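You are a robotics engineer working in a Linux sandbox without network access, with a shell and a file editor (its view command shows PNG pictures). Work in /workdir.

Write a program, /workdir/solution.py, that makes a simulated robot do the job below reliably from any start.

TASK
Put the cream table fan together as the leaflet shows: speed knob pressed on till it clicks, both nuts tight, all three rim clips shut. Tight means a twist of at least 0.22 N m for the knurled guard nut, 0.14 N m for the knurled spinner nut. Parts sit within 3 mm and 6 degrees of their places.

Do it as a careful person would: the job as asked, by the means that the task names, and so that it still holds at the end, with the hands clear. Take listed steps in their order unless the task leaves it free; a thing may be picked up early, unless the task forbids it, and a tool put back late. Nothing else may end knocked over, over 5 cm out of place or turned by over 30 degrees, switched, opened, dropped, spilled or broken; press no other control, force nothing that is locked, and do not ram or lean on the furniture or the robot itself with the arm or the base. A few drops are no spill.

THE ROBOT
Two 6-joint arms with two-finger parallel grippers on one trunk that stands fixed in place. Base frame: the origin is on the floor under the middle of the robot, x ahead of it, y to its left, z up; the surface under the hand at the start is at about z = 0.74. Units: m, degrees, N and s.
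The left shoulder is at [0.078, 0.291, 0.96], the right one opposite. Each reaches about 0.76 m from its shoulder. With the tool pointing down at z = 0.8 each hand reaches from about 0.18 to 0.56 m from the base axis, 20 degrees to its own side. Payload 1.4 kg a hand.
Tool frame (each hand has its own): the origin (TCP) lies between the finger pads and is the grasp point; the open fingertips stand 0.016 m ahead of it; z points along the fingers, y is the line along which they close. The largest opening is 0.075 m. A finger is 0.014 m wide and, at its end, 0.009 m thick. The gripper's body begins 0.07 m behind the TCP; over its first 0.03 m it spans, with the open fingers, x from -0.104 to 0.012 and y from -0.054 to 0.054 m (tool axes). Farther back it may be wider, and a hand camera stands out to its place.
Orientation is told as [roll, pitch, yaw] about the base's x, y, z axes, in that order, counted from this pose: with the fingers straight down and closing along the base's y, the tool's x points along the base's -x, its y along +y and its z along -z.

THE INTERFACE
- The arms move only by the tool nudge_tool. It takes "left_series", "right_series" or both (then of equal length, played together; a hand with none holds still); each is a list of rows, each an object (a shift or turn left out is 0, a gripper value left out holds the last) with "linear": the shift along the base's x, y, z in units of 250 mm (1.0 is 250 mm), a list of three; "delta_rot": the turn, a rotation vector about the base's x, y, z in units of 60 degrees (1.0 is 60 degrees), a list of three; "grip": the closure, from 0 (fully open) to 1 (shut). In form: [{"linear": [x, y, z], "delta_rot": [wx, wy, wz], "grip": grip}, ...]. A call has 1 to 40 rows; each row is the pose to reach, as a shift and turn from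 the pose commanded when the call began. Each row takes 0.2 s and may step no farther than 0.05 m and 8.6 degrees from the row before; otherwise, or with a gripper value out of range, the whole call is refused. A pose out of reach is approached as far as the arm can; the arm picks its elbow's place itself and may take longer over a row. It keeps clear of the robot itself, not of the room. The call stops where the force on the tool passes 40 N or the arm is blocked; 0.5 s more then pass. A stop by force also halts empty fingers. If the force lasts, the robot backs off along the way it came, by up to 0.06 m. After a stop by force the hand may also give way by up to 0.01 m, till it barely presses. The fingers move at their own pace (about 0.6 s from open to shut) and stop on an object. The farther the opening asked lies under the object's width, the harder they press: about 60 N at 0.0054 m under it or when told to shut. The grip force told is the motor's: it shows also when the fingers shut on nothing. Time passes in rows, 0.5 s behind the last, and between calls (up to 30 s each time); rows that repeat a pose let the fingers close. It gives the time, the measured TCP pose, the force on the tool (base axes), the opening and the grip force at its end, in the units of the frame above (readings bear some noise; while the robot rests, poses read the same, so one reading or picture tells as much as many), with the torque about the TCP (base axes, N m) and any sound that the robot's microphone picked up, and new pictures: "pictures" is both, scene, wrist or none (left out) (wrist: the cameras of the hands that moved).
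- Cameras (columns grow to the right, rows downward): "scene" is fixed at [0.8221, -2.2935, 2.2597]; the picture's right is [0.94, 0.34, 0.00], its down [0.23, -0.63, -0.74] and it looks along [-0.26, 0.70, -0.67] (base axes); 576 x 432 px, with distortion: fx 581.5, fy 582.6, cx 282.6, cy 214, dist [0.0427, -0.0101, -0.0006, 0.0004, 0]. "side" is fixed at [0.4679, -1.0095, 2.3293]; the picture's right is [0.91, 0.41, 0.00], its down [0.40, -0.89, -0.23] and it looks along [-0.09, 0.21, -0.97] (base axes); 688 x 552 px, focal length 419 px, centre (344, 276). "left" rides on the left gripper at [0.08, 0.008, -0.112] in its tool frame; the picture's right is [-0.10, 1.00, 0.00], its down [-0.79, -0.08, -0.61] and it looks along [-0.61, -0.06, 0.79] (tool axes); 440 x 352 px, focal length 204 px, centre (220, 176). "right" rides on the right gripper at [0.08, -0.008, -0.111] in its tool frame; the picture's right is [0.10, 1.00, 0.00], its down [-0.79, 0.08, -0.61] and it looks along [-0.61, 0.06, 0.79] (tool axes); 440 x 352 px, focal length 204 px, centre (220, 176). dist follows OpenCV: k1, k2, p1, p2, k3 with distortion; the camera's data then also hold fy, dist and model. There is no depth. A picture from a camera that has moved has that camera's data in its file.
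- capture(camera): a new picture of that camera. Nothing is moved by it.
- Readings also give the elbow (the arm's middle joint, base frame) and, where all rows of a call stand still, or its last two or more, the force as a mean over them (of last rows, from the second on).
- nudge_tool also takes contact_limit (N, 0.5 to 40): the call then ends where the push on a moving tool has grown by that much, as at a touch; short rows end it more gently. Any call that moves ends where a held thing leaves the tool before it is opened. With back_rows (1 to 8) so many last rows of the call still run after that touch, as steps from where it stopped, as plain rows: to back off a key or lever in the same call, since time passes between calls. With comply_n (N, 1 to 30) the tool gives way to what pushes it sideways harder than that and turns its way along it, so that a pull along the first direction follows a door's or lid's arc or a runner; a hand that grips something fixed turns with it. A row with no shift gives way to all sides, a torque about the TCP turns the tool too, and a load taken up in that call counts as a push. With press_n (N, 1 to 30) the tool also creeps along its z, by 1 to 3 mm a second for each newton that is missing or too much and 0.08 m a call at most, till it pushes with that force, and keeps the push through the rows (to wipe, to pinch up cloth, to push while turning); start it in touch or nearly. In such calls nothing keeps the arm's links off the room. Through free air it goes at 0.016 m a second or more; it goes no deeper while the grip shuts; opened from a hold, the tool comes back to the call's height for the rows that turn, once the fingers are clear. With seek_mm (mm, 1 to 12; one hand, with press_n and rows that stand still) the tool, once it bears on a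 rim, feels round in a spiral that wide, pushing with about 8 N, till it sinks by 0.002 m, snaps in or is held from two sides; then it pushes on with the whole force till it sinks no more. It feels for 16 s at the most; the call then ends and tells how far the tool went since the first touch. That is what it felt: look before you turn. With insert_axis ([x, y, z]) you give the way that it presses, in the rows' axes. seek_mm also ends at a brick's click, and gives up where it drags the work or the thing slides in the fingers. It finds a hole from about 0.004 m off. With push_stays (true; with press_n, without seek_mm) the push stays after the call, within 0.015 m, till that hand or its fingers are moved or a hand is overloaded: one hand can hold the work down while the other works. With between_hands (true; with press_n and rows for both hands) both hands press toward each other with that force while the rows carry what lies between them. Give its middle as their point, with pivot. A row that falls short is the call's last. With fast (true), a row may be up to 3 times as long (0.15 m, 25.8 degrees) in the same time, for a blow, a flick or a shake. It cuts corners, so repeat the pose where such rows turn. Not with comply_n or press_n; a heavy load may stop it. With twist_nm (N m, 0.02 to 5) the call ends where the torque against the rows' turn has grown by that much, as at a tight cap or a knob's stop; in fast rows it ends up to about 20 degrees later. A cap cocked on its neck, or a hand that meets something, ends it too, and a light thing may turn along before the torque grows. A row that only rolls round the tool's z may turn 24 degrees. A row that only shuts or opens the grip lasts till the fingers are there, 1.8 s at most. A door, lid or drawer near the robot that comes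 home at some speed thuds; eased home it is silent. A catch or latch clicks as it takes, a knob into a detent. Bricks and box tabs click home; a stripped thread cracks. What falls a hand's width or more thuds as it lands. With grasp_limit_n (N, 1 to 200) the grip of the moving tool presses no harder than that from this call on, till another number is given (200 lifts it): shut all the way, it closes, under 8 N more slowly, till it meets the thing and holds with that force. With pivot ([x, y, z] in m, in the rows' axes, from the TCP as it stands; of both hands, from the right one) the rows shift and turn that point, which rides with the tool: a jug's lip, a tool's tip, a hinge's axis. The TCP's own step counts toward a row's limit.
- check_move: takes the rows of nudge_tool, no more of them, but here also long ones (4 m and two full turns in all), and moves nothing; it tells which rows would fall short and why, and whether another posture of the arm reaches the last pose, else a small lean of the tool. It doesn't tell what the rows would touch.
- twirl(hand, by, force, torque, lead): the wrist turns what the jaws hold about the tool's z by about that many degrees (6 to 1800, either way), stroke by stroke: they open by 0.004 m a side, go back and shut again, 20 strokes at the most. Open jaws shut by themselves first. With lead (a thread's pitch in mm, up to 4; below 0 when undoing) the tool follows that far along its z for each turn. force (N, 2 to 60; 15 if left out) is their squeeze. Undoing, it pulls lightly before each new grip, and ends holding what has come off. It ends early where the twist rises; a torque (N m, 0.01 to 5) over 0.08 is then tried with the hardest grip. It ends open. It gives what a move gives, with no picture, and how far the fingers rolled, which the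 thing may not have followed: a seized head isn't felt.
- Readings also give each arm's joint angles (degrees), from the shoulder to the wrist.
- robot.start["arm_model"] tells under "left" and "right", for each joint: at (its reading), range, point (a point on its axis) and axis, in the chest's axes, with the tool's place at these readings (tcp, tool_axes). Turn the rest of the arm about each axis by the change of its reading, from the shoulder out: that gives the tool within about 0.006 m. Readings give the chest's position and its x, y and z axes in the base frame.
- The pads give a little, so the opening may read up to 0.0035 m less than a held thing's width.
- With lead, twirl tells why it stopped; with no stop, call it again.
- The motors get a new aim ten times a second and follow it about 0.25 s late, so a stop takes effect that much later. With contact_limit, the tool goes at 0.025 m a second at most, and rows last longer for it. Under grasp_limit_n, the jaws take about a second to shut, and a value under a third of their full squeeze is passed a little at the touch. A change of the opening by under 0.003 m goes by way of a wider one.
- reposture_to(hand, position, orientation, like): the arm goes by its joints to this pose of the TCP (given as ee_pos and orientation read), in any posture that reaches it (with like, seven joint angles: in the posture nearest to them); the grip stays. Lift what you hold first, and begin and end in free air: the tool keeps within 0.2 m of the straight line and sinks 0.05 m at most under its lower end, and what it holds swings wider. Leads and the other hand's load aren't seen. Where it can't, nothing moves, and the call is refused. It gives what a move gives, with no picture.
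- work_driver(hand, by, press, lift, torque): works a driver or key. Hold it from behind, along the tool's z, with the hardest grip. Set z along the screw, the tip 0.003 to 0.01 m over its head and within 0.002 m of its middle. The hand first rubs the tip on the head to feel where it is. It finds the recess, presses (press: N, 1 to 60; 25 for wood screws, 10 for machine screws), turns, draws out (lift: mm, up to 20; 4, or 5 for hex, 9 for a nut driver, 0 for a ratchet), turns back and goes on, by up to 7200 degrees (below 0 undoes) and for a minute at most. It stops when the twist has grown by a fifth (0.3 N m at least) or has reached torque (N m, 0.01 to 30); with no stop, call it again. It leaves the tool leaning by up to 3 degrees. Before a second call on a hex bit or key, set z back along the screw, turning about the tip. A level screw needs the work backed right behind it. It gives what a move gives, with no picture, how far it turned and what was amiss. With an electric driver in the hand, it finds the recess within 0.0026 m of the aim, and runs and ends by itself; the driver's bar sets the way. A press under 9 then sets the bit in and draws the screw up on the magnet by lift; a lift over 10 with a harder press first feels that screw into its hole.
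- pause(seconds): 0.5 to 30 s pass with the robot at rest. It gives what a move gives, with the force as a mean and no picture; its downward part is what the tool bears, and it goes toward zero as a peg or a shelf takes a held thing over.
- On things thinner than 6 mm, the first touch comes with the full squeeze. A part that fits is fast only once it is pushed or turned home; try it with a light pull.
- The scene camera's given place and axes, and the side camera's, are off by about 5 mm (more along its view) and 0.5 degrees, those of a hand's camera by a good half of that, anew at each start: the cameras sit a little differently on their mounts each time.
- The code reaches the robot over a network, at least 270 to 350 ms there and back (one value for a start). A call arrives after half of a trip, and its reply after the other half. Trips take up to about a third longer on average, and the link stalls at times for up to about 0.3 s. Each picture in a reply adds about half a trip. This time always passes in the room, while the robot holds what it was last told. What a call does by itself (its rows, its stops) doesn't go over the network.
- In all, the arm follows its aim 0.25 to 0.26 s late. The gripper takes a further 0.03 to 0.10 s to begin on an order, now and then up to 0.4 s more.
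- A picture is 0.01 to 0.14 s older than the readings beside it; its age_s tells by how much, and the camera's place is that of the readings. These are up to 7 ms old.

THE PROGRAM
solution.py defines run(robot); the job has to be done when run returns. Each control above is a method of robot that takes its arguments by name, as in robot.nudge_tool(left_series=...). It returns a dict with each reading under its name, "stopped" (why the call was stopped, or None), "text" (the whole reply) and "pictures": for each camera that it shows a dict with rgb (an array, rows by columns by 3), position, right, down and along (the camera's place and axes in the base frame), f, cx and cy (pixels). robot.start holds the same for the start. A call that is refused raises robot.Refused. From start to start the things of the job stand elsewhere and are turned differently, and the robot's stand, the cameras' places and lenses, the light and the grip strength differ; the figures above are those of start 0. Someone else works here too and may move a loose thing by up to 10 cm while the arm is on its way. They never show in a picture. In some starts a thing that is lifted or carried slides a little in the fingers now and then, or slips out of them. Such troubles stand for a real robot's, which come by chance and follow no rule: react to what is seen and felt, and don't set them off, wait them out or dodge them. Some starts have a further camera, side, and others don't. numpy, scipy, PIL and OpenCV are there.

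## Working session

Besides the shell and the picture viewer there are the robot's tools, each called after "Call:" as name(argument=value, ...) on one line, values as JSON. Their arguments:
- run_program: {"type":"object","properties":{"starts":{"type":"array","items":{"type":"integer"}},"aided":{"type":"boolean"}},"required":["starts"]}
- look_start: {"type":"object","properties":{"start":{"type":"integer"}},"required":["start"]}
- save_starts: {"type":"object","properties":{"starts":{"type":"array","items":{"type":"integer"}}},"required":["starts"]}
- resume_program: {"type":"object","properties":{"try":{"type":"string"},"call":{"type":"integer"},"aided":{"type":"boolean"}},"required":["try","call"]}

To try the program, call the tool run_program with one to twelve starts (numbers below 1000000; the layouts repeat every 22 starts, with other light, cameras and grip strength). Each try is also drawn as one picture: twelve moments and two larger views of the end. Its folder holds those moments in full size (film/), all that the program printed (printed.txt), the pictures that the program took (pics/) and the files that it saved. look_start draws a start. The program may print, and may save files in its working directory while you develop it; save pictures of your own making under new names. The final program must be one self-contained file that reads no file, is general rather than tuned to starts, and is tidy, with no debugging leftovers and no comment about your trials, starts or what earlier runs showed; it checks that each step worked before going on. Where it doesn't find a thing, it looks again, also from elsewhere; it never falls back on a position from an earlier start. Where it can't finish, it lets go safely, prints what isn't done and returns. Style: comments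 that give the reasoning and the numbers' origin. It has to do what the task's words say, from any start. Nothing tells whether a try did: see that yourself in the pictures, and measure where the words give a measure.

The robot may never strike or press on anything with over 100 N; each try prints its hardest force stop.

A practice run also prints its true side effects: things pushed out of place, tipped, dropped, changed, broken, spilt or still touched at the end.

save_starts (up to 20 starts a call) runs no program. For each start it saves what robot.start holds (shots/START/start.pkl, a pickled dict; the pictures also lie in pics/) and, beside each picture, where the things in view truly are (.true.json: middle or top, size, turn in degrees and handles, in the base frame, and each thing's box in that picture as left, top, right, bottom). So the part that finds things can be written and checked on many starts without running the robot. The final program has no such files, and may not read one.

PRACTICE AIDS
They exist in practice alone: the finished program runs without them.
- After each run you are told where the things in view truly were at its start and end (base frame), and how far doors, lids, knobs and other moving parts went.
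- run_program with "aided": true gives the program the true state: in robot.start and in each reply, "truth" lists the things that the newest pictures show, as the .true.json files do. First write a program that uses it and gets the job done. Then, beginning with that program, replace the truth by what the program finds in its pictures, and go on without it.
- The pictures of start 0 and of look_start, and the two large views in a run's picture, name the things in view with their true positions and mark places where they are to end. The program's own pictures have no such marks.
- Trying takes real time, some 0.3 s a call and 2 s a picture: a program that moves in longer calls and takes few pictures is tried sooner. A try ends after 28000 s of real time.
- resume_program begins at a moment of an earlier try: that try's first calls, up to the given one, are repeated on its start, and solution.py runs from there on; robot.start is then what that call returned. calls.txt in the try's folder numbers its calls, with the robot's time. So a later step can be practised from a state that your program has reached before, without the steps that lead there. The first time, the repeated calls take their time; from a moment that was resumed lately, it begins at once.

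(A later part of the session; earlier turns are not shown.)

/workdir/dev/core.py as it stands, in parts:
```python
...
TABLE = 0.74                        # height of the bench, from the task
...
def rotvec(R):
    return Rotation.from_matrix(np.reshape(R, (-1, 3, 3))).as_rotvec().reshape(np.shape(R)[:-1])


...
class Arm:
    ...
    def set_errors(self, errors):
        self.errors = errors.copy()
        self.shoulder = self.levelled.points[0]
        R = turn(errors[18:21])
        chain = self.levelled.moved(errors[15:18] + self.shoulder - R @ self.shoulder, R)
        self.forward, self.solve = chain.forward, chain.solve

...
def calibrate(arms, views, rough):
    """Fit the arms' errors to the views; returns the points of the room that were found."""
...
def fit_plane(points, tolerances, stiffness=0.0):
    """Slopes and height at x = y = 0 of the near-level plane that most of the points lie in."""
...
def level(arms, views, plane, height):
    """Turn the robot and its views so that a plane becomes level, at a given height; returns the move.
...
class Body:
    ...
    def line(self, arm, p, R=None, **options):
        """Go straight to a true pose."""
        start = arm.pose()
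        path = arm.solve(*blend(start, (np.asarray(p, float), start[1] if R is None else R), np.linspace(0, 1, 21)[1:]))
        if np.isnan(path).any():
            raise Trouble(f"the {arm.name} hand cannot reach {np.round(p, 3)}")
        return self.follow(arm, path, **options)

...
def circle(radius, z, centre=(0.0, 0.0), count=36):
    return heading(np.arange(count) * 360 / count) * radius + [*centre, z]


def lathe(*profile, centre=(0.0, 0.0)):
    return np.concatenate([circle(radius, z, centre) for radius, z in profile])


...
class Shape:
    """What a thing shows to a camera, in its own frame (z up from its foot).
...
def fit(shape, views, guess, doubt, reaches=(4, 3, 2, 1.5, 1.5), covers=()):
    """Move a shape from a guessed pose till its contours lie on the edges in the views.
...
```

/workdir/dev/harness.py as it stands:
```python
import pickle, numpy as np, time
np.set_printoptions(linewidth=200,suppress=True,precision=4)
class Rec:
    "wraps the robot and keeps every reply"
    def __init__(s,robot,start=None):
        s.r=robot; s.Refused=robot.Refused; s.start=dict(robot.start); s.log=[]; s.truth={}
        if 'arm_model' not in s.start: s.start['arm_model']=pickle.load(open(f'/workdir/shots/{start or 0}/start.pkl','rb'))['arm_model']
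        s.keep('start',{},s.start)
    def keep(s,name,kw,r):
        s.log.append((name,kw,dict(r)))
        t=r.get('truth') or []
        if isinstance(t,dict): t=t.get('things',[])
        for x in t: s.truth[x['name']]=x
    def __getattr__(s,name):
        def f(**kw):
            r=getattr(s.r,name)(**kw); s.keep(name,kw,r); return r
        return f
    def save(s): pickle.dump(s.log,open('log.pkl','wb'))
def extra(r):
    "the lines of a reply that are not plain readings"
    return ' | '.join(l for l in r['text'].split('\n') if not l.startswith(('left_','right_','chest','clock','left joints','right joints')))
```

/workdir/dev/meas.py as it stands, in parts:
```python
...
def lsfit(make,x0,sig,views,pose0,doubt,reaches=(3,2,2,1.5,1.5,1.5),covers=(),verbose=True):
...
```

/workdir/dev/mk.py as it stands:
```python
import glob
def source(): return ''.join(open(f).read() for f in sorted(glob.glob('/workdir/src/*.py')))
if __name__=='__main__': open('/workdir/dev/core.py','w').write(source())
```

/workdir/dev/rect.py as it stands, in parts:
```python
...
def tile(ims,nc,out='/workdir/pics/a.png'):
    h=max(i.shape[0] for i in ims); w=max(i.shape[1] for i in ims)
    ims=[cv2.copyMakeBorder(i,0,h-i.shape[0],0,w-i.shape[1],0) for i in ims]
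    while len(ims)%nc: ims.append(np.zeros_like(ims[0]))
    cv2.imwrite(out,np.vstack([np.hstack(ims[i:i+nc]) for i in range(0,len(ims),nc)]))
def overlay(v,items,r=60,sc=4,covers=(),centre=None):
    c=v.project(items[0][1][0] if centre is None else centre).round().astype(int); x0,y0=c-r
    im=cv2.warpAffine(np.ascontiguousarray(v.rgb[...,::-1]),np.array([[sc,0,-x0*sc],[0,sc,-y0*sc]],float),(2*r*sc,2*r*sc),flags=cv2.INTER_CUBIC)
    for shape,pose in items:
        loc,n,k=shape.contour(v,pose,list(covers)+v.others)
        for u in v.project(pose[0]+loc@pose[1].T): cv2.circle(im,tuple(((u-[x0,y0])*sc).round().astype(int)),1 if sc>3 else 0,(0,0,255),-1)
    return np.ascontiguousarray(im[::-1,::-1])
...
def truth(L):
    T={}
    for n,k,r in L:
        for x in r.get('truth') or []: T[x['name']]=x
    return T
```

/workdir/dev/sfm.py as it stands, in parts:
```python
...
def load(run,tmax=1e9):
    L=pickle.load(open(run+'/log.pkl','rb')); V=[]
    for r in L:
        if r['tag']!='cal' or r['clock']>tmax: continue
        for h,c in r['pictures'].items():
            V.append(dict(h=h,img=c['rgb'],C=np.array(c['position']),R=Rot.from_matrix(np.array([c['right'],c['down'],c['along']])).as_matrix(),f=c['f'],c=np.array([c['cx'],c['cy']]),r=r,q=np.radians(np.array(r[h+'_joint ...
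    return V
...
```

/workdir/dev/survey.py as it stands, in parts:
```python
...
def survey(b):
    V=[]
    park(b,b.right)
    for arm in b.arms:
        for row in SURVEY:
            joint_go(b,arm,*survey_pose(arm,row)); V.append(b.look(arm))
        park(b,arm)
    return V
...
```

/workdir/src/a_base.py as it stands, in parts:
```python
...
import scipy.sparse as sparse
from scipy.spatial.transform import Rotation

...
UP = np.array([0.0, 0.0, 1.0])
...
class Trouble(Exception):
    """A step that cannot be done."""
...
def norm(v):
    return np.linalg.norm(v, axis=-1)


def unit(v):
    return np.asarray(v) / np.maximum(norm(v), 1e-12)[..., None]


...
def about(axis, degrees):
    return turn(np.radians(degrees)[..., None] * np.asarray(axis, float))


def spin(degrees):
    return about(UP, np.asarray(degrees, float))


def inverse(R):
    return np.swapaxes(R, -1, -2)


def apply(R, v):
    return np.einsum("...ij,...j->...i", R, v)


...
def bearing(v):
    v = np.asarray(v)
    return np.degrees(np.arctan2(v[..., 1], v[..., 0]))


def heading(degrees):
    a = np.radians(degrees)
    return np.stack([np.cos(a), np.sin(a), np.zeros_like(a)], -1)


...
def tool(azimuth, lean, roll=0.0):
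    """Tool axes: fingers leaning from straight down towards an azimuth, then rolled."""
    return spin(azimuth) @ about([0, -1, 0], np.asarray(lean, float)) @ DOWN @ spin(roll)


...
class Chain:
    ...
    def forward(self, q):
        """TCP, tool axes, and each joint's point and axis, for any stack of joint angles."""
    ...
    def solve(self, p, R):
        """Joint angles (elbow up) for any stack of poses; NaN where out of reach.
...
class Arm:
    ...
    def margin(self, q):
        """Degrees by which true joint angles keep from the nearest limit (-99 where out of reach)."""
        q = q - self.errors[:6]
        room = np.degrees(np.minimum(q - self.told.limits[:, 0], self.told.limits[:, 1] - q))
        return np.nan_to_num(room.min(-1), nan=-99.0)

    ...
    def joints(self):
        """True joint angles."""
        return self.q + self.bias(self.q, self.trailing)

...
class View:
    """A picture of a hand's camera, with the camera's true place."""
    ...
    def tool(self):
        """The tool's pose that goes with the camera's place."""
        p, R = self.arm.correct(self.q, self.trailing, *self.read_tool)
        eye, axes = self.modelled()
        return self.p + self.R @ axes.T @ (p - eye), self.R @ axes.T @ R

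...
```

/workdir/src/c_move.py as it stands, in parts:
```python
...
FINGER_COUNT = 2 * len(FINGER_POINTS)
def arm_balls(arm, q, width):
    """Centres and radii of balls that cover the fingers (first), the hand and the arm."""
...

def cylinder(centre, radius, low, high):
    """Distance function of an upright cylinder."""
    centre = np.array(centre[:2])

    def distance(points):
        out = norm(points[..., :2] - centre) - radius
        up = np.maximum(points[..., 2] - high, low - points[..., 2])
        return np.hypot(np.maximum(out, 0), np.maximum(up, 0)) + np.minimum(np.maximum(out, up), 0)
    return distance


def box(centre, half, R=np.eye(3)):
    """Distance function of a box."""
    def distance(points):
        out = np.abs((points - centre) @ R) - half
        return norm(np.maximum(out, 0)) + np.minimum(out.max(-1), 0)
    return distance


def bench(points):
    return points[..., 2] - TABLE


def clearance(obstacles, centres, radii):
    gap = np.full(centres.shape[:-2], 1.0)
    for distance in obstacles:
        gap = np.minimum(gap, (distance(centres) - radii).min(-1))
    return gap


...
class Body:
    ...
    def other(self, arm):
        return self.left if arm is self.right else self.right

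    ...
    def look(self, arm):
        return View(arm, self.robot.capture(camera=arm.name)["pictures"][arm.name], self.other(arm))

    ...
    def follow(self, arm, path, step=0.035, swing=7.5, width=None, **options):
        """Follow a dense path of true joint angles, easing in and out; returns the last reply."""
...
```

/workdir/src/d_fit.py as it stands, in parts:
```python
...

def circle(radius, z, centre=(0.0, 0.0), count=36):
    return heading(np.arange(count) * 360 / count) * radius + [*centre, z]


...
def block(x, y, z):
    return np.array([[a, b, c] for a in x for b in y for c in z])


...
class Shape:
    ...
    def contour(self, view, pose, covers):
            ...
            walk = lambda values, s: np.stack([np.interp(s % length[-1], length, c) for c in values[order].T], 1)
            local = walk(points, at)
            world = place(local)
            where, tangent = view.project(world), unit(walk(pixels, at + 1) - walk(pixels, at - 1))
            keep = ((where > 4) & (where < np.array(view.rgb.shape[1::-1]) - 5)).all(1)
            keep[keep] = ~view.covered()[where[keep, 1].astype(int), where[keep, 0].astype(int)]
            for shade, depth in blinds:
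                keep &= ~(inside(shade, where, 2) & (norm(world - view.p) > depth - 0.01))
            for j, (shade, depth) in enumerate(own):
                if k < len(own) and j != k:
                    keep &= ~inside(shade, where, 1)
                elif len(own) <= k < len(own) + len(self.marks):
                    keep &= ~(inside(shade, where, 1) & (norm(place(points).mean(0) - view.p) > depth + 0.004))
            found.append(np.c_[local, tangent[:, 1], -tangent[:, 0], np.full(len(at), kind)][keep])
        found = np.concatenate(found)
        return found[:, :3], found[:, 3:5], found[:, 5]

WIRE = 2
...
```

View /workdir/pics/a.png

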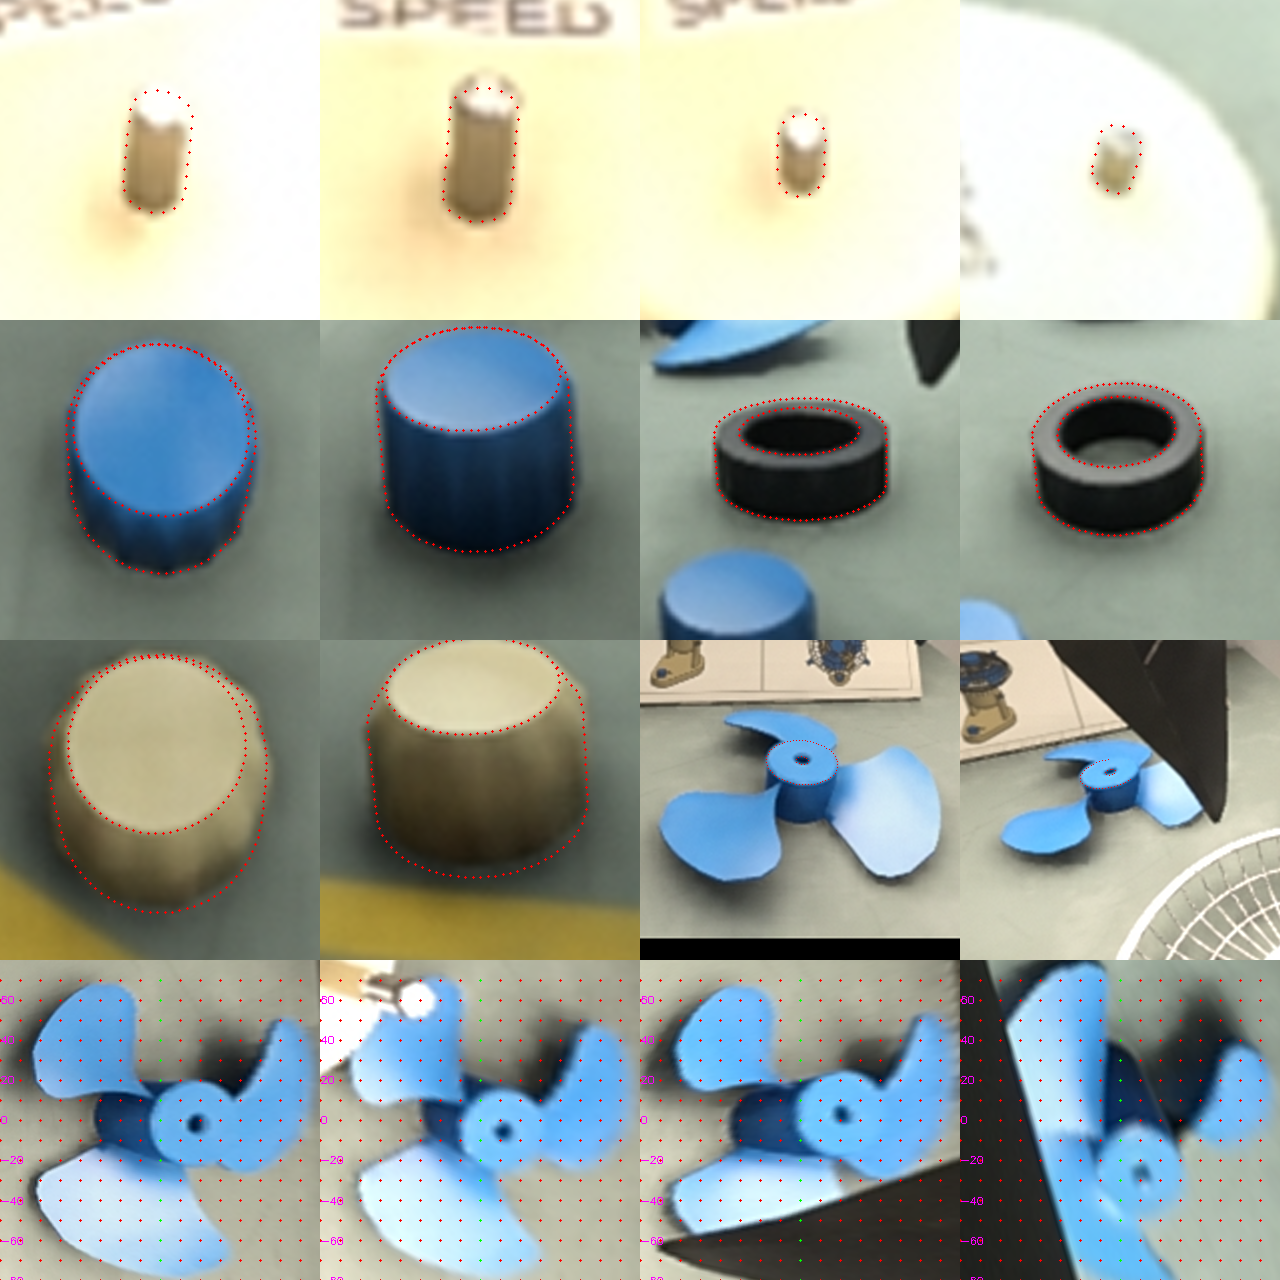

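```bash
cd /workdir && cat > /tmp/t8.py <<'EOF'
import sys; sys.path.insert(0,'/workdir/dev')
from meas import *
V,arms,T=pickle.load(open('/tmp/ba.pkl','rb')); F=pickle.load(open('/tmp/F.pkl','rb'))
Z=0.7435
def near(c,n=14): return sorted(V,key=lambda v:norm(v.p-c))[:n]
P=F['blue propeller']; P=(np.r_[P[0][:2],Z],P[1])
B0=np.array([[18,-8,4],[30,-18,3],[45,-27,3],[60,-26,5],[71,-14,9],[75,0,13],[71,14,17],[60,26,21],[45,27,23],[30,18,23],[18,8,22]])/1000
def pr(x):
    B=x[3:].reshape(-1,3)
    return Shape([lathe((x[0],0),(x[0],x[1]))]+[B@spin(a).T for a in (0,120,240)],rings=[(circle(x[0],x[1]),0),(circle(x[2],x[1]),-1)])
x0=np.r_[.02,.0255,.004,B0.ravel()]
for it in range(2):
  x,P=lsfit(pr,x0,np.r_[.001,.001,.001,np.full(33,.003)],near(P[0],30),P,np.r_[.003,.003,0,0,0,5],reaches=(6,4,3,3,2,2,1.5),covers=[F['fan'][0]+lathe((.042,.07),(.042,.15))]); x0=x
print((x[3:].reshape(-1,3)*1000).round())
tile([overlay(V[i],[(pr(x),P)],r=70,sc=3) for i in (38,26,35,37,27,18)],3)
EOF
python3 /tmp/t8.py
```

```text
p [ 0.6598 -0.0203  0.7435] yaw 44.0 tilt 0.0 support 0.82 3597
 x [ 19.8  25.4   3.6  16.2  -8.1   2.7  31.3 -14.4   3.1  48.9 -34.2   4.8  61.2 -33.4   6.6  73.7 -17.6   9.9  76.6  -1.7  12.3  74.1  20.   15.5  65.5  38.4  18.5  48.9  45.1  23.   40.2   9.7  23.8
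  18.7   7.7  21.9]
 sd [0.1 0.1 0.2 1.5 2.  2.3 2.3 1.8 0.3 0.5 0.7 0.2 0.5 0.8 0.2 0.3 0.8 0.2 0.2 1.1 0.3 0.3 1.  0.3 0.5 0.8 0.2 0.5 0.6 0.2 1.4 1.5 0.4 1.1 1.1 0.8]
p [ 0.6599 -0.0202  0.7435] yaw 44.4 tilt 0.0 support 0.82 3658
 x [ 19.8  25.4   3.6  14.9  -7.2   2.7  32.8 -10.1   3.1  49.8 -35.3   4.9  62.8 -32.4   7.   74.2 -16.4  10.2  76.5  -0.8  12.5  73.9  20.6  15.6  66.1  37.4  18.4  49.5  45.5  23.1  42.    6.8  24.2
  20.1   7.2  21.6]
 sd [0.1 0.1 0.2 1.9 2.4 3.  2.3 1.8 0.3 0.4 0.6 0.2 0.5 0.7 0.2 0.3 0.8 0.2 0.2 1.2 0.3 0.3 1.  0.3 0.5 0.7 0.2 0.5 0.6 0.2 1.1 1.4 0.3 1.  1.  0.7]
[[ 15.  -7.   3.]
 [ 33. -10.   3.]
 [ 50. -35.   5.]
 [ 63. -32.   7.]
 [ 74. -16.  10.]
 [ 76.  -1.  12.]
 [ 74.  21.  16.]
 [ 66.  37.  18.]
 [ 50.  46.  23.]
 [ 42.   7.  24.]
 [ 20.   7.  22.]]
```

View /workdir/pics/a.png

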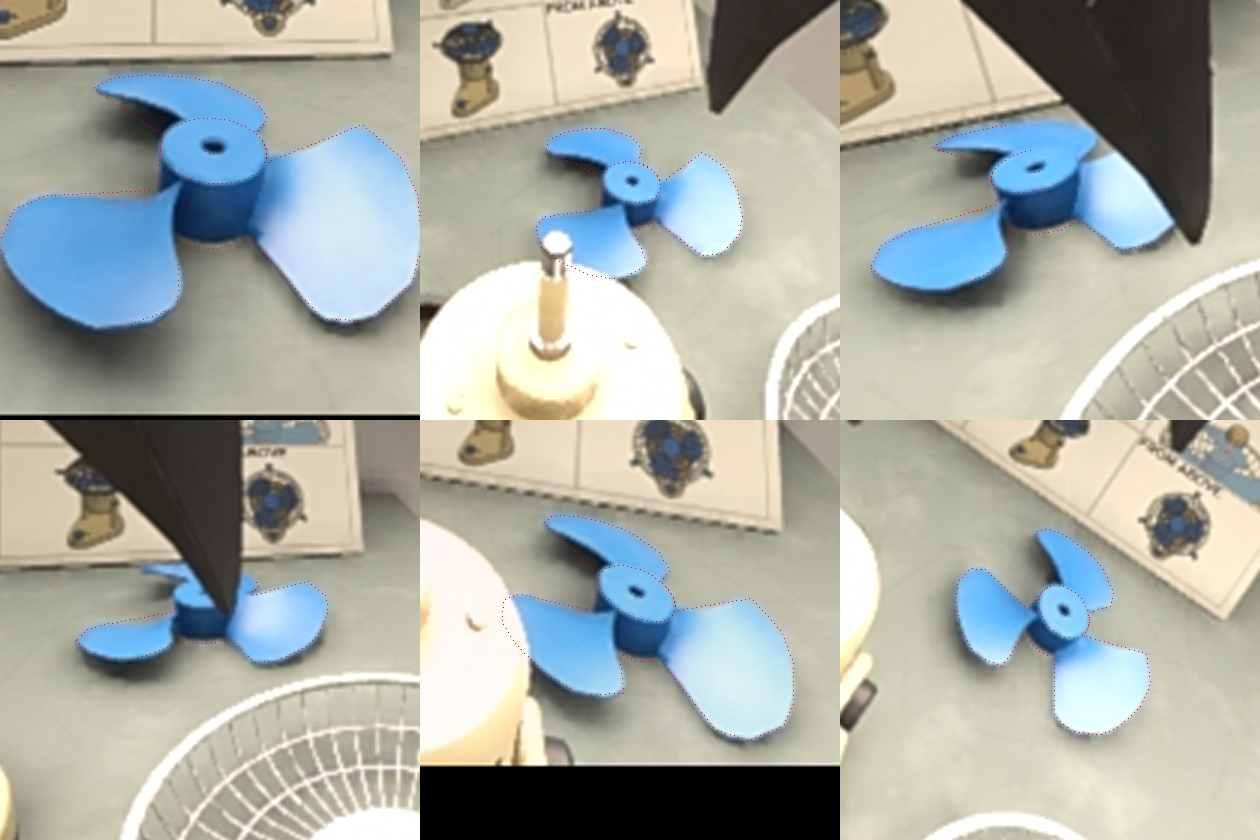

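```bash
cd /workdir && python3 - <<'EOF'
import re
s=open('src/c_move.py').read()
a=s.index('def cylinder('); b=s.index('def box(')
s=s[:a]+'''def tube(inner, outer, low, high, centre=(0.0, 0.0)):
    """Distance function of an upright tube; with an inner radius of 0 it is a full cylinder."""
    def distance(points):
        radius = norm(points[..., :2] - centre)
        out = np.maximum(radius - outer, inner - radius) if inner else radius - outer
        up = np.maximum(points[..., 2] - high, low - points[..., 2])
        return np.hypot(np.maximum(out, 0), np.maximum(up, 0)) + np.minimum(np.maximum(out, up), 0)
    return distance


'''+s[b:]
open('src/c_move.py','w').write(s)
EOF
cat > src/e_shapes.py <<'EOF'


# ---------------------------------------------------------------- the fan and its parts
# Sizes in m, measured in close pictures of the hands' cameras. Each thing has its origin in the
# middle of its foot; the fan has it under the shaft, with x along the hinge and the nose at -y.

STEM = np.array([0.0, -0.0976, 0.023])      # foot of the knob's stem
STEM_TOP = 0.033
FACE = 0.1495                               # the motor's face, with a pin on either side along x
BOSS_TOP = 0.163                            # thread of the guard nut
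COLLAR_TOP = 0.1675                         # the propeller rests here
SHAFT_TOP = 0.2025                          # thread of the spinner nut
BLADE = np.array([[17, -8, 3], [50, -35, 5], [63, -32, 7], [74, -16, 10], [76.5, -1, 12.5], [74, 21, 15.5],
                  [66, 37, 18.5], [49.5, 45.5, 23], [20, 7, 22]]) / 1000
CLIP_TURNS = (90.0, 210.0, 330.0)           # the first clip goes to the fan's back
HINGE = np.array([0.0955, 0.0, 0.006])      # of a clip that lies along x


class Thing:
    """A part: how it looks, what room it takes and where it is."""

    def __init__(self, name, shape, bodies, radius, height, period=None):
        self.name, self.shape, self.bodies, self.radius, self.height = name, shape, bodies, radius, height
        self.period = period    # degrees after which it looks the same; None for a round thing
        self.pose = None
        self.holder = self.in_hand = None
        clouds = shape.solids + shape.marks
        self.outline = np.concatenate([cloud[::1 + len(cloud) // 30] for cloud in clouds])

    @property
    def p(self):
        return self.pose[0]

    @property
    def yaw(self):
        return float(bearing(self.pose[1][:, 0]))

    def at(self, local):
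        return self.pose[0] + np.asarray(local) @ self.pose[1].T

    def distance(self, points):
        local = (points - self.pose[0]) @ self.pose[1]
        return np.min([body(local) for body in self.bodies], 0)

    def covers(self):
        return [self.at(solid) for solid in self.shape.solids if solid.opaque]


def make_fan():
    base = np.r_[lathe((0.0626, 0.001), (0.0626, 0.013), (0.0606, 0.0226)),
                 lathe((0.0344, 0.001), (0.0344, 0.013), (0.0322, 0.0226), centre=(0, -0.0876))]
    motor = lathe((0.035, 0.072), (0.041, 0.088), (0.041, 0.143), (0.0385, FACE))
    yoke = [block((s * 0.0425, s * 0.0485), (-0.0118, 0.0118), (0.0226, 0.117)) for s in (1, -1)]
    hinge = [lathe((0.0096, s * 0.0485), (0.0096, s * 0.0563))[:, [2, 0, 1]] + [0, 0, 0.1043] for s in (1, -1)]
    shape = Shape([base, motor, lathe((0.0036, COLLAR_TOP), (0.0036, SHAFT_TOP))] + yoke,
                  hinge + [lathe((0.0145, FACE), (0.0145, BOSS_TOP)),
                           lathe((0.003, STEM[2]), (0.003, STEM_TOP), centre=STEM[:2])],
                  [(circle(0.0385, FACE), 1)])
    bodies = [tube(0, 0.063, 0, 0.023), tube(0, 0.049, 0, 0.023, (0, -0.044)), tube(0, 0.035, 0, 0.023, (0, -0.088)),
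              tube(0, 0.003, 0, STEM_TOP, STEM[:2]), tube(0, 0.041, 0.07, FACE), tube(0, 0.015, 0.1, BOSS_TOP),
              tube(0, 0.004, 0.1, SHAFT_TOP), box([0, 0, 0.06], [0.057, 0.012, 0.057])]
    return Thing("fan", shape, bodies, 0.063, SHAFT_TOP, 360)


def make_knob():
    shape = Shape([lathe((0.0133, 0), (0.0133, 0.0162), (0.0123, 0.0178))], rings=[(circle(0.0123, 0.0178), 0)])
    return Thing("speed knob", shape, [tube(0, 0.0133, 0, 0.018)], 0.0133, 0.018)


def make_rear_guard():
    pin_holes = [(circle(0.0024, 0.0015, (x, 0)), -1) for x in (0.027, -0.027)]
    shape = Shape(marks=[lathe((0.0899, 0.0315), (0.0899, 0.033))],
                  rings=[(circle(0.0364, 0.0015), 1), (circle(0.0147, 0.0015), -1), (circle(0.0847, 0.032), -1),
                         (circle(0.0599, 0.0024), WIRE), (circle(0.0768, 0.0116), WIRE)] + pin_holes)
    bodies = [tube(0, 0.066, 0, 0.004), tube(0.066, 0.08, 0.002, 0.014), tube(0.08, 0.09, 0.012, 0.034)]
    return Thing("rear guard", shape, bodies, 0.09, 0.034, 180)


def make_guard_nut():
    shape = Shape([lathe((0.0221, 0), (0.0221, 0.0148))], rings=[(circle(0.0156, 0.0148), 0)])
    return Thing("guard nut", shape, [tube(0, 0.0222, 0, 0.015)], 0.0222, 0.015)


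def make_propeller():
    shape = Shape([lathe((0.0198, 0), (0.0198, 0.0255))] + [BLADE @ spin(a).T for a in (0, 120, 240)],
                  rings=[(circle(0.0198, 0.0255), 0), (circle(0.0037, 0.0255), -1)])
    # A blade is steep at the hub and flattens outward: two slabs stand for it.
    slabs = [box(spin(a) @ [x, y, 0.013], half, spin(a) @ about([1, 0, 0], slope)) for a in (0, 120, 240)
             for x, y, half, slope in ((0.028, 0, [0.01, 0.018, 0.001], 35), (0.057, 0.004, [0.02, 0.04, 0.002], 13))]
    return Thing("propeller", shape, [tube(0, 0.02, 0, 0.0255)] + slabs, 0.077, 0.0255, 120)


def make_spinner():
    shape = Shape([lathe((0.0151, 0), (0.0151, 0.0141), (0.0121, 0.019))], rings=[(circle(0.0121, 0.019), 1)])
    return Thing("spinner nut", shape, [tube(0, 0.0152, 0, 0.019)], 0.0152, 0.019)


def make_front_guard():
    shape = Shape(marks=[lathe((0.0247, 0.0437), (0.0247, 0.054), (0.022, 0.0565)), lathe((0.0927, 0.0008), (0.0927, 0.0062))],
                  rings=[(circle(0.058, 0.0388), WIRE), (circle(0.0772, 0.0279), WIRE)])
    dome = [(0.0935, 0.007), (0.087, 0.019), (0.079, 0.029), (0.068, 0.035), (0.055, 0.041), (0.036, 0.044), (0.025, 0.0565)]
    clips = [box(spin(a) @ [0.106, 0, 0.008], [0.013, 0.009, 0.007], spin(a)) for a in CLIP_TURNS]
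    return Thing("front guard", shape, [tube(0, r, 0, z) for r, z in dome] + clips, 0.0935, 0.0565, 120)
EOF
python3 - <<'EOF'
s=open('/workdir/src/e_shapes.py').read()
s=s.replace(" if solid.opaque]","]")
open('/workdir/src/e_shapes.py','w').write(s)
s=open('/workdir/src/d_fit.py').read()
s=s.replace('''def circle(radius, z, centre=(0.0, 0.0), count=36):
    return heading''','''def circle(radius, z, centre=(0.0, 0.0)):
    count = 72 if radius > 0.03 else 36
    return heading''')
s=s.replace('''            for j, (shade, depth) in enumerate(own):''','''            for j, (shade, depth) in enumerate(own):''')
open('/workdir/src/d_fit.py','w').write(s)
EOF
cat > src/f_plan.py <<'EOF'


# ---------------------------------------------------------------- planning

def relative(frame, pose):
    """A pose, told in a frame."""
    return frame[1].T @ (pose[0] - frame[0]), frame[1].T @ pose[1]


def compose(frame, pose):
    return frame[0] + apply(frame[1], pose[0]), frame[1] @ pose[1]


def raised(pose, height):
    return pose[0] + height * UP, pose[1]


CHEST = box([0.0, 0.0, 0.86], [0.16, 0.45, 0.05])   # the plate that the shoulders stand on
GAP = 0.015                                         # kept on free ways: the soft arm cuts corners by a centimetre


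class Cell(Body):
    """The robot among the things on the bench."""

    def __init__(self, robot):
        super().__init__(robot)
        self.fan, self.knob, self.rear, self.nut = make_fan(), make_knob(), make_rear_guard(), make_guard_nut()
        self.propeller, self.spinner, self.front = make_propeller(), make_spinner(), make_front_guard()
        self.parts = [self.knob, self.rear, self.nut, self.propeller, self.spinner, self.front]
        self.things = [self.fan] + self.parts
        self.clutter = None     # tree of points on whatever else stands about
        self.mounts = {}        # camera's place on each hand, as it is read
        self.random = np.random.default_rng(0)
        for arm in self.arms:
            view = View(arm, robot.start["pictures"][arm.name], self.other(arm))
            self.mounts[arm.name] = relative(view.read_tool, view.read)

    def take(self, reply):
        super().take(reply)
        for thing in getattr(self, "things", []):
            if thing.holder:
                thing.pose = compose(thing.holder.pose(), thing.in_hand)
        return reply

    def held(self, arm):
        return next((thing for thing in self.things if thing.holder is arm), None)

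    def obstacles(self, arm, but=()):
        centres, radii = arm_balls(self.other(arm), self.other(arm).joints(), self.other(arm).width)
        centres, radii = np.r_[centres[:FINGER_COUNT:7], centres[FINGER_COUNT:]], np.r_[radii[:FINGER_COUNT:7] + 0.008, radii[FINGER_COUNT:]]
        found = [bench, CHEST, lambda points: (cdist(points.reshape(-1, 3), centres) - radii).min(1).reshape(points.shape[:-1]) - 0.01]
        found += [t.distance for t in self.things if t.pose is not None and t.holder is not arm and t not in but]
        if self.clutter is not None:
            found.append(lambda points: np.minimum(self.clutter.query(points, distance_upper_bound=0.1)[0], 0.1) - 0.012)
        return found

    def room(self, arm, q, width=None, but=(), load=None):
        """Least distance between the arm, at true joint angles q, and all else; -1 out of reach.

        load: points in the tool's frame that ride along."""
        fine = arm.margin(q) > 3
        gap = np.full(fine.shape, -1.0)
        if fine.any():
            centres, radii = arm_balls(arm, q[fine], arm.width if width is None else width)
            if load is not None:
                p, R = arm.forward(q[fine])[:2]
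                centres, radii = np.concatenate([centres, p[:, None] + load @ inverse(R)], 1), np.r_[radii, np.zeros(len(load))]
            gap[fine] = clearance(self.obstacles(arm, but), centres, radii)
        return gap

    def load(self, arm):
        thing = self.held(arm)
        return None if thing is None else thing.in_hand[0] + thing.outline @ thing.in_hand[1].T

    def route(self, arm, goal, width=None):
        """A free path of joint angles to a goal, through as few and as near waypoints as will do; or None."""
        start, load = arm.joints(), self.load(arm)
        width = max(arm.width, width or 0)
        room = lambda q: self.room(arm, q, width, load=load)

        def leg(a, b):
            return np.linspace(a, b, 3 + int(np.abs(b - a).max() / 0.025))

        def free(a, b):
            path = leg(a, b)
            # Where an end itself lies close to something, the way may begin or end that close.
            needed = np.minimum(GAP, np.minimum(ends[0] + 0.08 * norm(path - start), ends[1] + 0.08 * norm(path - goal)) - 0.001)
            return all((room(path[part]) > needed[part]).all() for part in (slice(2, None, 4), slice(None)))

        ends = room(np.array([start, goal]))
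        if ends[1] < 0:
            return None
        if free(start, goal):
            return leg(start, goal)
        # Waypoints lie round the straight way; the higher ones are the likelier to be free.
        shares = self.random.uniform(0, 1, (400, 1))
        ways = start + shares * (goal - start) + self.random.normal(size=(400, 6)) * self.random.uniform(0.1, 0.5, (400, 1)) * [1, 1, 1.3, 1.3, 0.5, 0.5]
        if load is not None:    # what is carried stays near upright
            upright = (arm.forward(ways)[1] @ self.held(arm).in_hand[1])[:, 2, 2]
            ways = ways[upright > 0.85]
        ways = ways[room(ways) > 2 * GAP]
        ways = ways[np.argsort(norm(ways - start) + norm(ways - goal))][:80]
        firsts, lasts = [], []
        for way in ways:
            from_start, to_goal = free(start, way), free(way, goal)
            if from_start and to_goal:
                return np.r_[leg(start, way), leg(way, goal)]
            pairs = [(way, last) for last in lasts[:5] if from_start] + [(first, way) for first in firsts[:5] if to_goal]
            for first, last in pairs:
                if free(first, last):
                    return np.r_[leg(start, first), leg(first, last), leg(last, goal)]
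            firsts += [way] * from_start
            lasts += [way] * to_goal
        return None

    def travel(self, arm, pose, width=None):
        """Go to a pose on a free path."""
        path = self.route(arm, arm.solve(*pose), width)
        if path is None:
            raise Trouble(f"the {arm.name} hand finds no free way to {np.round(pose[0], 3)}")
        reply = self.follow(arm, path[1:], width=width)
        if reply["stopped"]:
            raise Trouble(f"the {arm.name} hand was stopped on its way: {reply['stopped']}")

    def park(self, arm):
        """Take a hand out of the way: high, beside its shoulder."""
        self.travel(arm, (np.array([0.26, 0.38 * arm.side, 1.0]), tool(15 * arm.side, 8)))

    def facing(self, arm, point):
        return float(bearing(point - arm.shoulder))

    def camera(self, arm, p, R):
        """Where the camera is when the tool is at p, R."""
        eye, axes = self.mounts[arm.name]
        return p + apply(R, eye + arm.errors[6:9]), R @ axes

    def vantages(self, arm, target, distances, liking, but=()):
        """Free tool poses from which the camera has a point in plain sight, the best liked first.

        liking: gives a mark for the directions in which the camera would look."""
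        grid = np.meshgrid(self.facing(arm, target) + np.arange(-75, 76, 12.5), np.arange(-10, 71, 8.0), distances, [-25, 0, 25])
        azimuth, lean, distance, roll = (g.ravel() for g in grid)
        R = tool(azimuth, lean, roll)
        eye, axes = self.camera(arm, np.zeros(3), R)
        sight = axes @ unit([0, -0.38, 1])      # the part of the picture that the gripper leaves free
        p = target - distance[:, None] * sight - eye
        q = arm.solve(p, R)
        good = arm.margin(q) > 8
        good[good] = self.room(arm, q[good], load=self.load(arm)) > GAP + 0.005
        ray = target - sight[good, None] * (distance[good, None] * np.linspace(0.2, 0.85, 12))[..., None]
        good[good] = clearance(self.obstacles(arm, but)[2:], ray, 0.0) > 0.003
        marks = liking(sight) - 4 * distance - 0.002 * np.abs(roll) - 0.05 * norm(np.nan_to_num(q) - arm.joints())
        return [(p[k], R[k]) for k in np.argsort(-marks) if good[k]]

    def watch(self, arm, target, distances=(0.16, 0.2, 0.25, 0.31), liking=lambda sight: 0.0, but=()):
        """Bring a hand to where it sees a point; returns whether there was such a place."""
        for pose in self.vantages(arm, target, distances, liking, but)[:4]:
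            path = self.route(arm, arm.solve(*pose))
            if path is not None:
                return not self.follow(arm, path[1:])["stopped"]
        return False

    def covers(self, *but):
        return [solid for t in self.things if t.pose is not None and t not in but for solid in t.covers()]
EOF
sed -i 's/^from scipy.spatial.transform import Rotation/from scipy.spatial import cKDTree\nfrom scipy.spatial.distance import cdist\nfrom scipy.spatial.transform import Rotation/' src/a_base.py
python3 dev/mk.py
cat > /tmp/t9.py <<'EOF'
import sys; sys.path.insert(0,'/workdir/dev')
from rect import *
import json,glob
for s in range(22):
    T={}
    for f in glob.glob(f'/workdir/shots/{s}/pics/*.true.json')+glob.glob(f'/workdir/shots/{s+22}/pics/*.true.json'):
        for x in json.load(open(f))['things']: T.setdefault(x['name'],x)
    fan=T['cream table fan']; ax=np.array(fan['centre'])+0.03*heading(fan['yaw']+90)
    d=lambda p:'%.2f/%.2f'%(norm(np.array(p[:2])-[0.06,-0.3]),norm(np.array(p[:2])-[0.06,0.3]))
    print(s,'fan',d(ax),int(fan['yaw']),' '.join(n[:14].split()[-1 if n.endswith('knob') else 0 if not n.startswith(('kn','bl')) else 1]+' '+(d(T[n]['centre'])+'(%d)'%T[n]['yaw'] if n in T else '--') for n in ['speed knob','rear guard','knurled guard nut','blue propeller','knurled spinner nut','front guard']))
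EOF
python3 /tmp/t9.py
```

```text
0 fan 0.46/0.52 -42 knob 0.62/0.38(43) rear 0.52/0.77(65) guard 0.63/0.45(158) propeller 0.66/0.68(-130) spinne 0.67/0.54(-159) front 0.43/0.31(-47)
1 fan 0.46/0.52 -42 knob 0.57/0.44(54) rear 0.51/0.71(-38) guard 0.58/0.52(136) propeller 0.68/0.68(39) spinne 0.63/0.30(-148) front 0.44/0.32(-35)
2 fan 0.45/0.53 -41 knob 0.62/0.39(30) rear 0.51/0.72(-48) guard 0.65/0.35(-21) propeller 0.68/0.72(5) spinne 0.63/0.57(-144) front 0.49/0.32(-52)
3 fan 0.52/0.67 -45 knob 0.70/0.47(91) rear 0.60/0.84(-47) guard 0.66/0.62(55) propeller 0.70/0.76(-39) spinne 0.61/0.41(-102) front 0.47/0.49(-48)
4 fan 0.47/0.55 -54 knob 0.43/0.43(-25) rear 0.53/0.73(-45) guard 0.67/0.54(111) propeller 0.68/0.71(7) spinne 0.61/0.29(-63) front 0.44/0.29(-52)
5 fan 0.46/0.48 -37 knob 0.58/0.50(143) rear 0.49/0.68(-43) guard 0.62/0.45(109) propeller 0.66/0.67(5) spinne 0.62/0.39(2) front 0.45/0.30(-45)
6 fan 0.47/0.53 -50 knob 0.60/0.37(-29) rear 0.51/0.73(-46) guard 0.67/0.49(-178) propeller 0.68/0.72(5) spinne 0.65/0.54(126) front 0.45/0.32(-51)
7 fan 0.48/0.55 -37 knob 0.62/0.44(-134) rear 0.53/0.74(-46) guard 0.60/0.37(28) propeller 0.70/0.76(130) spinne 0.60/0.25(-139) front 0.43/0.33(-46)
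8 fan 0.47/0.56 -45 knob 0.66/0.53(90) rear 0.52/0.74(-49) guard 0.59/0.55(151) propeller 0.69/0.76(-146) spinne 0.63/0.28(7) front 0.45/0.33(-43)
9 fan 0.48/0.58 -48 knob 0.70/0.62(-30) rear 0.56/0.78(-47) guard 0.60/0.44(-168) propeller 0.71/0.78(19) spinne 0.69/0.46(-82) front 0.45/0.39(-37)
10 fan 0.49/0.56 140 knob 0.66/0.34(145) rear 0.59/0.77(116) guard 0.65/0.58(-34) propeller 0.73/0.73(-46) spinne 0.63/0.44(146) front 0.48/0.32(-40)
11 fan 0.47/0.54 -41 knob 0.64/0.30(-145) rear 0.51/0.72(-51) guard 0.67/0.51(8) propeller 0.68/0.72(5) spinne 0.61/0.49(-47) front 0.45/0.32(-33)
12 fan 0.52/0.56 -52 knob 0.70/0.53(-152) rear 0.56/0.74(-44) guard 0.66/0.44(147) propeller 0.72/0.74(5) spinne 0.71/0.38(76) front 0.48/0.35(-44)
13 fan 0.50/0.63 -34 knob 0.69/0.44(-139) rear 0.59/0.84(-47) guard 0.63/0.62(-55) propeller 0.68/0.73(138) spinne 0.67/0.55(-149) front 0.51/0.42(-44)
14 fan 0.45/0.53 -47 knob 0.58/0.54(38) rear 0.50/0.70(-47) guard 0.64/0.51(-60) propeller 0.68/0.72(5) spinne 0.60/0.42(-84) front 0.44/0.33(-48)
15 fan 0.49/0.53 -40 knob 0.62/0.49(110) rear 0.50/0.71(-44) guard 0.74/0.43(-97) propeller 0.68/0.72(5) spinne 0.65/0.43(122) front 0.46/0.31(-57)
16 fan 0.48/0.53 -43 knob 0.61/0.48(-78) rear 0.53/0.75(-41) guard 0.67/0.47(154) propeller 0.68/0.72(5) spinne 0.60/0.55(-79) front 0.48/0.33(-45)
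17 fan 0.51/0.66 -47 knob 0.62/0.39(-147) rear 0.61/0.85(-44) guard 0.66/0.47(150) propeller 0.67/0.69(-47) spinne 0.65/0.58(173) front 0.47/0.44(-36)
18 fan 0.50/0.65 -41 knob 0.64/0.62(176) rear 0.59/0.83(-45) guard 0.65/0.50(175) propeller 0.72/0.82(5) spinne 0.58/0.54(40) front 0.42/0.45(-39)
19 fan 0.47/0.54 -53 knob 0.65/0.43(117) rear 0.52/0.73(-45) guard 0.64/0.48(38) propeller 0.65/0.65(44) spinne 0.59/0.38(-78) front 0.44/0.32(-49)
20 fan 0.48/0.61 -39 knob 0.66/0.44(-55) rear 0.55/0.80(-139) guard 0.68/0.63(-178) propeller 0.70/0.77(5) spinne 0.57/0.55(-76) front 0.50/0.38(-45)
21 fan 0.49/0.55 138 knob 0.70/0.36(68) rear 0.53/0.73(-45) guard 0.64/0.47(-115) propeller 0.70/0.79(43) spinne 0.63/0.38(138) front 0.45/0.33(-36)
```

```bash
cd /workdir && cat > dev/exp.py <<'EOF'
"shared by experiments"
import sys,pickle,os,time
from core import *
from harness import *
from survey import *
NAMES={'fan':'cream table fan','speed knob':'speed knob','rear guard':'rear guard','guard nut':'knurled guard nut','propeller':'blue propeller','spinner nut':'knurled spinner nut','front guard':'front guard'}
def mm(v): return (np.asarray(v)*1000).round(1)
def true_pose(robot,t):
    x=robot.truth[NAMES[t.name]]; c=np.array(x['centre'])
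    if t.name=='fan': c=c+0.03*heading(x['yaw']+90)
    return np.r_[c[:2],x['foot_top_z'][0]],spin(x['yaw']+(6 if t.name=='propeller' else 0))
def say(b,arm,tag=''):
    p,R=arm.pose(); print(tag,'p',mm(p),'F',arm.force,'T',arm.torque,'w',mm(arm.width),b.reply['stopped'],extra(b.reply))
def save(b,name):
    st=dict(arms=[(a.levelled,a.errors,a.trailing) for a in b.arms],things=[(t.pose,t.holder and t.holder.name,t.in_hand) for t in b.things],clutter=b.clutter,mounts=b.mounts,truth=b.robot.truth)
    pickle.dump(st,open(f'/workdir/dev/state/{name}.pkl','wb')); print('saved',name,'after',len(b.robot.log)-1,'calls of this run')
def load(robot,name,cls=None):
    st=pickle.load(open(f'/workdir/dev/state/{name}.pkl','rb'))
    robot=Rec(robot); s0=pickle.load(open('/workdir/shots/1/start.pkl','rb')); now=robot.start; robot.start=s0
    b=(cls or Cell)(robot); robot.start=now
    for a,(lv,e,tr) in zip(b.arms,st['arms']): a.levelled=lv; a.told=st.get('told',{}).get(a.name,a.told); a.set_errors(e)
    for t,(pose,h,ih) in zip(b.things,st['things']): t.pose,t.in_hand=pose,ih; t.holder=h and getattr(b,h)
    b.clutter,b.mounts=st['clutter'],st['mounts']; robot.truth={**st['truth'],**robot.truth}
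    b.take(now if 'clock' in now else robot.pause(seconds=0.5))
    for a,(lv,e,tr) in zip(b.arms,st['arms']): a.trailing=tr
    return b
def setup(robot):
    robot=Rec(robot); b=Cell(robot); V=survey(b); P=calibrate(b.arms,V,1)
    floor=P[P[:,2]<0.2]; sh,R=level(b.arms,V,fit_plane(floor,np.geomspace(0.1,0.01,8)),None); P=P@R.T+sh
    for t in b.things: t.pose=true_pose(robot,t)
    for rnd in range(2):
        Z=[]
        for t in b.things:
            f=fit(t.shape,V,t.pose,np.r_[.01,.01,.01,0,0,4*bool(t.period)],reaches=(7,5,4,3,2,1.5,1.5) if not rnd else (2,1.5),covers=b.covers(t)); t.pose=f.pose; Z.append(f.p)
            print(t.name,mm(f.p),round(f.yaw,1),round(f.support,2),f.count,mm(f.spread[:3]))
        if not rnd:
            sh,R=level(b.arms,V,fit_plane(np.array(Z),[0.003,0.002],0.02),TABLE); P=P@R.T+sh
            for t in b.things: t.pose=(R@t.p+sh,t.pose[1])
    for t in b.things: t.pose=(np.r_[t.p[:2],TABLE],t.pose[1])
    keep=(P[:,2]>TABLE+0.008)&(P[:,2]<1.2)&(norm(P[:,:2])<1.2)&(P[:,0]>0.17)
    for t in b.things: keep&=t.distance(P)>0.02
    Q=P[keep]; Q=Q[cKDTree(Q).query(Q,3)[0][:,2]<0.03]; b.clutter=cKDTree(Q); print('clutter',len(Q))
    return b,V
EOF
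mkdir -p dev/state; sed -i 's/a.home/a.told.home/' dev/survey.py
python3 - <<'EOF'
s=open('/workdir/dev/exp.py').read()
s=s.replace("clutter=b.clutter,","clutter=b.clutter,told={a.name:a.told for a in b.arms},")
open('/workdir/dev/exp.py','w').write(s)
EOF
cat > solution.py <<'EOF'
import sys
sys.path.insert(0,'/workdir/dev')
from exp import *
def run(robot):
    b,V=setup(robot); save(b,'s1')
    arm=b.right; p0=b.fan.at([0,0,0.24]); R=tool(b.facing(arm,p0),35)
    b.travel(arm,(p0,R))
    rng=np.random.default_rng(0)
    for k in range(8):
        p=p0+rng.normal(size=3)*(0.003 if k else 0)
        out=[mm(p-arm.pose()[0])]
        for i in range(5):
            b.line(arm,p,R,step=0.01,swing=4); out.append(mm(p-arm.pose()[0]))
        print(*out,np.degrees(rotvec(R@arm.pose()[1].T)).round(2),arm.force)
    b.robot.save()
EOF
```

```text
(no output)
```

Call:
run_program(starts=[1], aided=true)

```text
start 1: the program ran to its end; ended at 179 s after 96 calls; force stops 0; side effects: none; picture: runs/008_start1/film.png
truly, at the start (base frame, m): cream table fan middle [0.429, -0.07, 0.841], turned -42.0 degrees; rear guard middle [0.563, -0.206, 0.757], turned -38.0 degrees; blue propeller middle [0.67, -0.009, 0.753], turned 39.0 degrees; front guard middle [0.289, 0.08, 0.768], turned -35.0 degrees; speed knob middle [0.462, 0.11, 0.749], turned 54.0 degrees; knurled guard nut middle [0.514, 0.054, 0.747], turned 136.0 degrees; knurled spinner nut middle [0.354, 0.254, 0.749], turned -148.0 degrees; back rim clip middle [0.349, 0.164, 0.748], turned to 110.0 degrees (shut 0.0, open 110.0); right rim clip middle [0.332, -0.014, 0.748], turned to 110.0 degrees (shut 0.0, open 110.0); left rim clip middle [0.186, 0.09, 0.748], turned to 110.0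 degrees (shut 0.0, open 110.0); red plug middle [0.288, 0.285, 0.746], turned -45.0 degrees; red test lead middle [0.181, 0.207, 0.742]; red plug middle [0.26, 0.314, 0.746], turned -45.0 degrees; yellow plug middle [0.232, 0.342, 0.746], turned -45.0 degrees; yellow test lead middle [0.124, 0.263, 0.742]; red plug middle [0.175, 0.398, 0.746], turned -45.0 degrees
truly, at the end (base frame, m): cream table fan middle [0.429, -0.07, 0.841], turned -42.0 degrees; rear guard middle [0.563, -0.206, 0.757], turned -38.0 degrees; blue propeller middle [0.67, -0.009, 0.753], turned 39.0 degrees; front guard middle [0.289, 0.08, 0.768], turned -35.0 degrees; speed knob middle [0.462, 0.11, 0.749], turned 54.0 degrees; knurled guard nut middle [0.514, 0.054, 0.747], turned 136.0 degrees; knurled spinner nut middle [0.354, 0.254, 0.749], turned -148.0 degrees; yellow plug middle [0.232, 0.342, 0.746], turned -45.0 degrees; yellow plug middle [0.203, 0.37, 0.746], turned -45.0 degrees; red plug middle [0.26, 0.314, 0.746], turned -45.0 degrees; red plug middle [0.175, 0.398, 0.746], turned -45.0 degrees; red plug middle [0.288, 0.285, 0.746], turned -45.0 degrees; red plug middle [0.147, 0.427, 0.746], turned -45.0 degrees; yellow test lead middle [0.124, 0.263, 0.742]; red test lead middle [0.181, 0.207, 0.742]; back rim clip middle [0.349, 0.164, 0.748], turned to 110.0 degrees (shut 0.0, open 110.0)
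truly, parts that move: back rim clip turns from 0 (shut) to 110 (open) degrees: 110 at the start, 110 to 110 on the way, 110 at the end; right rim clip turns from 0 (shut) to 110 (open) degrees: 110 at the start, 110 to 110 on the way, 110 at the end; left rim clip turns from 0 (shut) to 110 (open) degrees: 110 at the start, 110 to 110 on the way, 110 at the end
fan [443.5 -54.1 742.6] -43.6 0.85 5429 [0.  0.  0.1]
speed knob [460.5 102.9 741. ] 54.0 0.95 842 [0.2 0.1 0.3]
rear guard [ 554.  -215.3  743. ] -39.4 0.92 6915 [0.1 0.  0.1]
guard nut [511.4  44.9 740.3] 136.0 0.83 691 [0.3 0.2 0.5]
propeller [660.6 -21.3 740.9] 44.4 0.9 3259 [0.1 0.1 0.1]
spinner nut [354.7 249.4 740.2] -148.0 0.77 471 [0.2 0.2 0.3]
front guard [286.3  77.1 742. ] -35.6 0.89 4462 [0.  0.1 0.1]
fan [443.9 -53.5 740.4] -43.8 0.85 5419 [0.  0.  0.1]
speed knob [461.2 104.2 740. ] 54.0 0.95 844 [0.2 0.1 0.3]
rear guard [ 554.7 -213.9  740.4] -39.5 0.92 6892 [0.1 0.  0.1]
guard nut [511.6  46.6 740.1] 136.0 0.91 770 [0.2 0.2 0.4]
propeller [661.3 -19.9 739.8] 44.2 0.89 3245 [0.1 0.1 0.1]
spinner nut [355.4 250.7 739.9] -148.0 0.77 471 [0.2 0.2 0.3]
front guard [286.9  78.2 740.2] -36.1 0.89 4479 [0.  0.1 0.1]
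clutter 232
saved s1 after 55 calls of this run
[ 0.6  2.4 -0.3] [-1.8 -1.  -1.6] [-1.1 -0.3  0. ] [ 0.4 -0.3  2.3] [1.6 0.1 2.7] [0.8 0.2 1. ] [ 0.23 -0.09 -0.14] [-2.  -2.1 -0.9]
[ 1.1 -1.5  2.1] [-0.3 -2.  -1.8] [-0.2 -0.1  0.3] [-0.2 -0.   0.4] [ 0.2  0.2 -0.9] [ 0.   1.  -0.6] [0.   0.13 0.13] [-3.2 -2.4 -2.1]
[ 3.6  5.4 -3.8] [ 0.5  2.8 -1.6] [-1.4 -0.4  0.3] [-1.5 -0.4  2.2] [-0.9 -0.4 -0.1] [2.2 0.7 1.1] [ 0.18 -0.47 -0.07] [ 0.1 -0.5 -0.6]
[-5.5 -4.   3.3] [ 0.1 -0.7 -1.5] [-0.  -1.1 -1.7] [0.1 0.2 0.9] [0.1 0.2 0.9] [ 0.6  0.6 -0.1] [ 0.17 -0.12  0.04] [-0.9 -0.8 -0.1]
[-2.6  1.8 -3.9] [-2.2  1.4 -0. ] [ 0.2 -0.4  0.1] [ 0.3 -0.4  0.1] [ 0.4  0.2 -0.2] [ 0.4  0.2 -0.2] [-0.03  0.12 -0.04] [0.1 0.1 0.6]
[ 5.2 -0.8  2.5] [ 2.1 -2.3 -2.3] [-0.7  0.1 -0.2] [-1.  -0.1 -0.3] [0.7 0.3 4.3] [0.5 0.4 0.6] [ 0.04 -0.08 -0.12] [0.1 1.  0.3]
[3.9 5.1 1.1] [-0.7  2.3 -5.1] [-1.3  0.4  0.4] [-1.2 -0.2  0.7] [-0.3 -0.2  2.8] [ 0.1 -0.7  1.2] [0.1  0.06 0.05] [0.7 0.1 0.4]
[ 3.  -5.8  2.7] [ 3.1 -2.7  0.6] [-0.2  0.4 -1.8] [-0.4  0.5 -1.6] [-0.7  0.8 -1.9] [ 0.3  0.7 -0.3] [-0.06 -0.14 -0.09] [ 0.2 -0.7  0. ]
```

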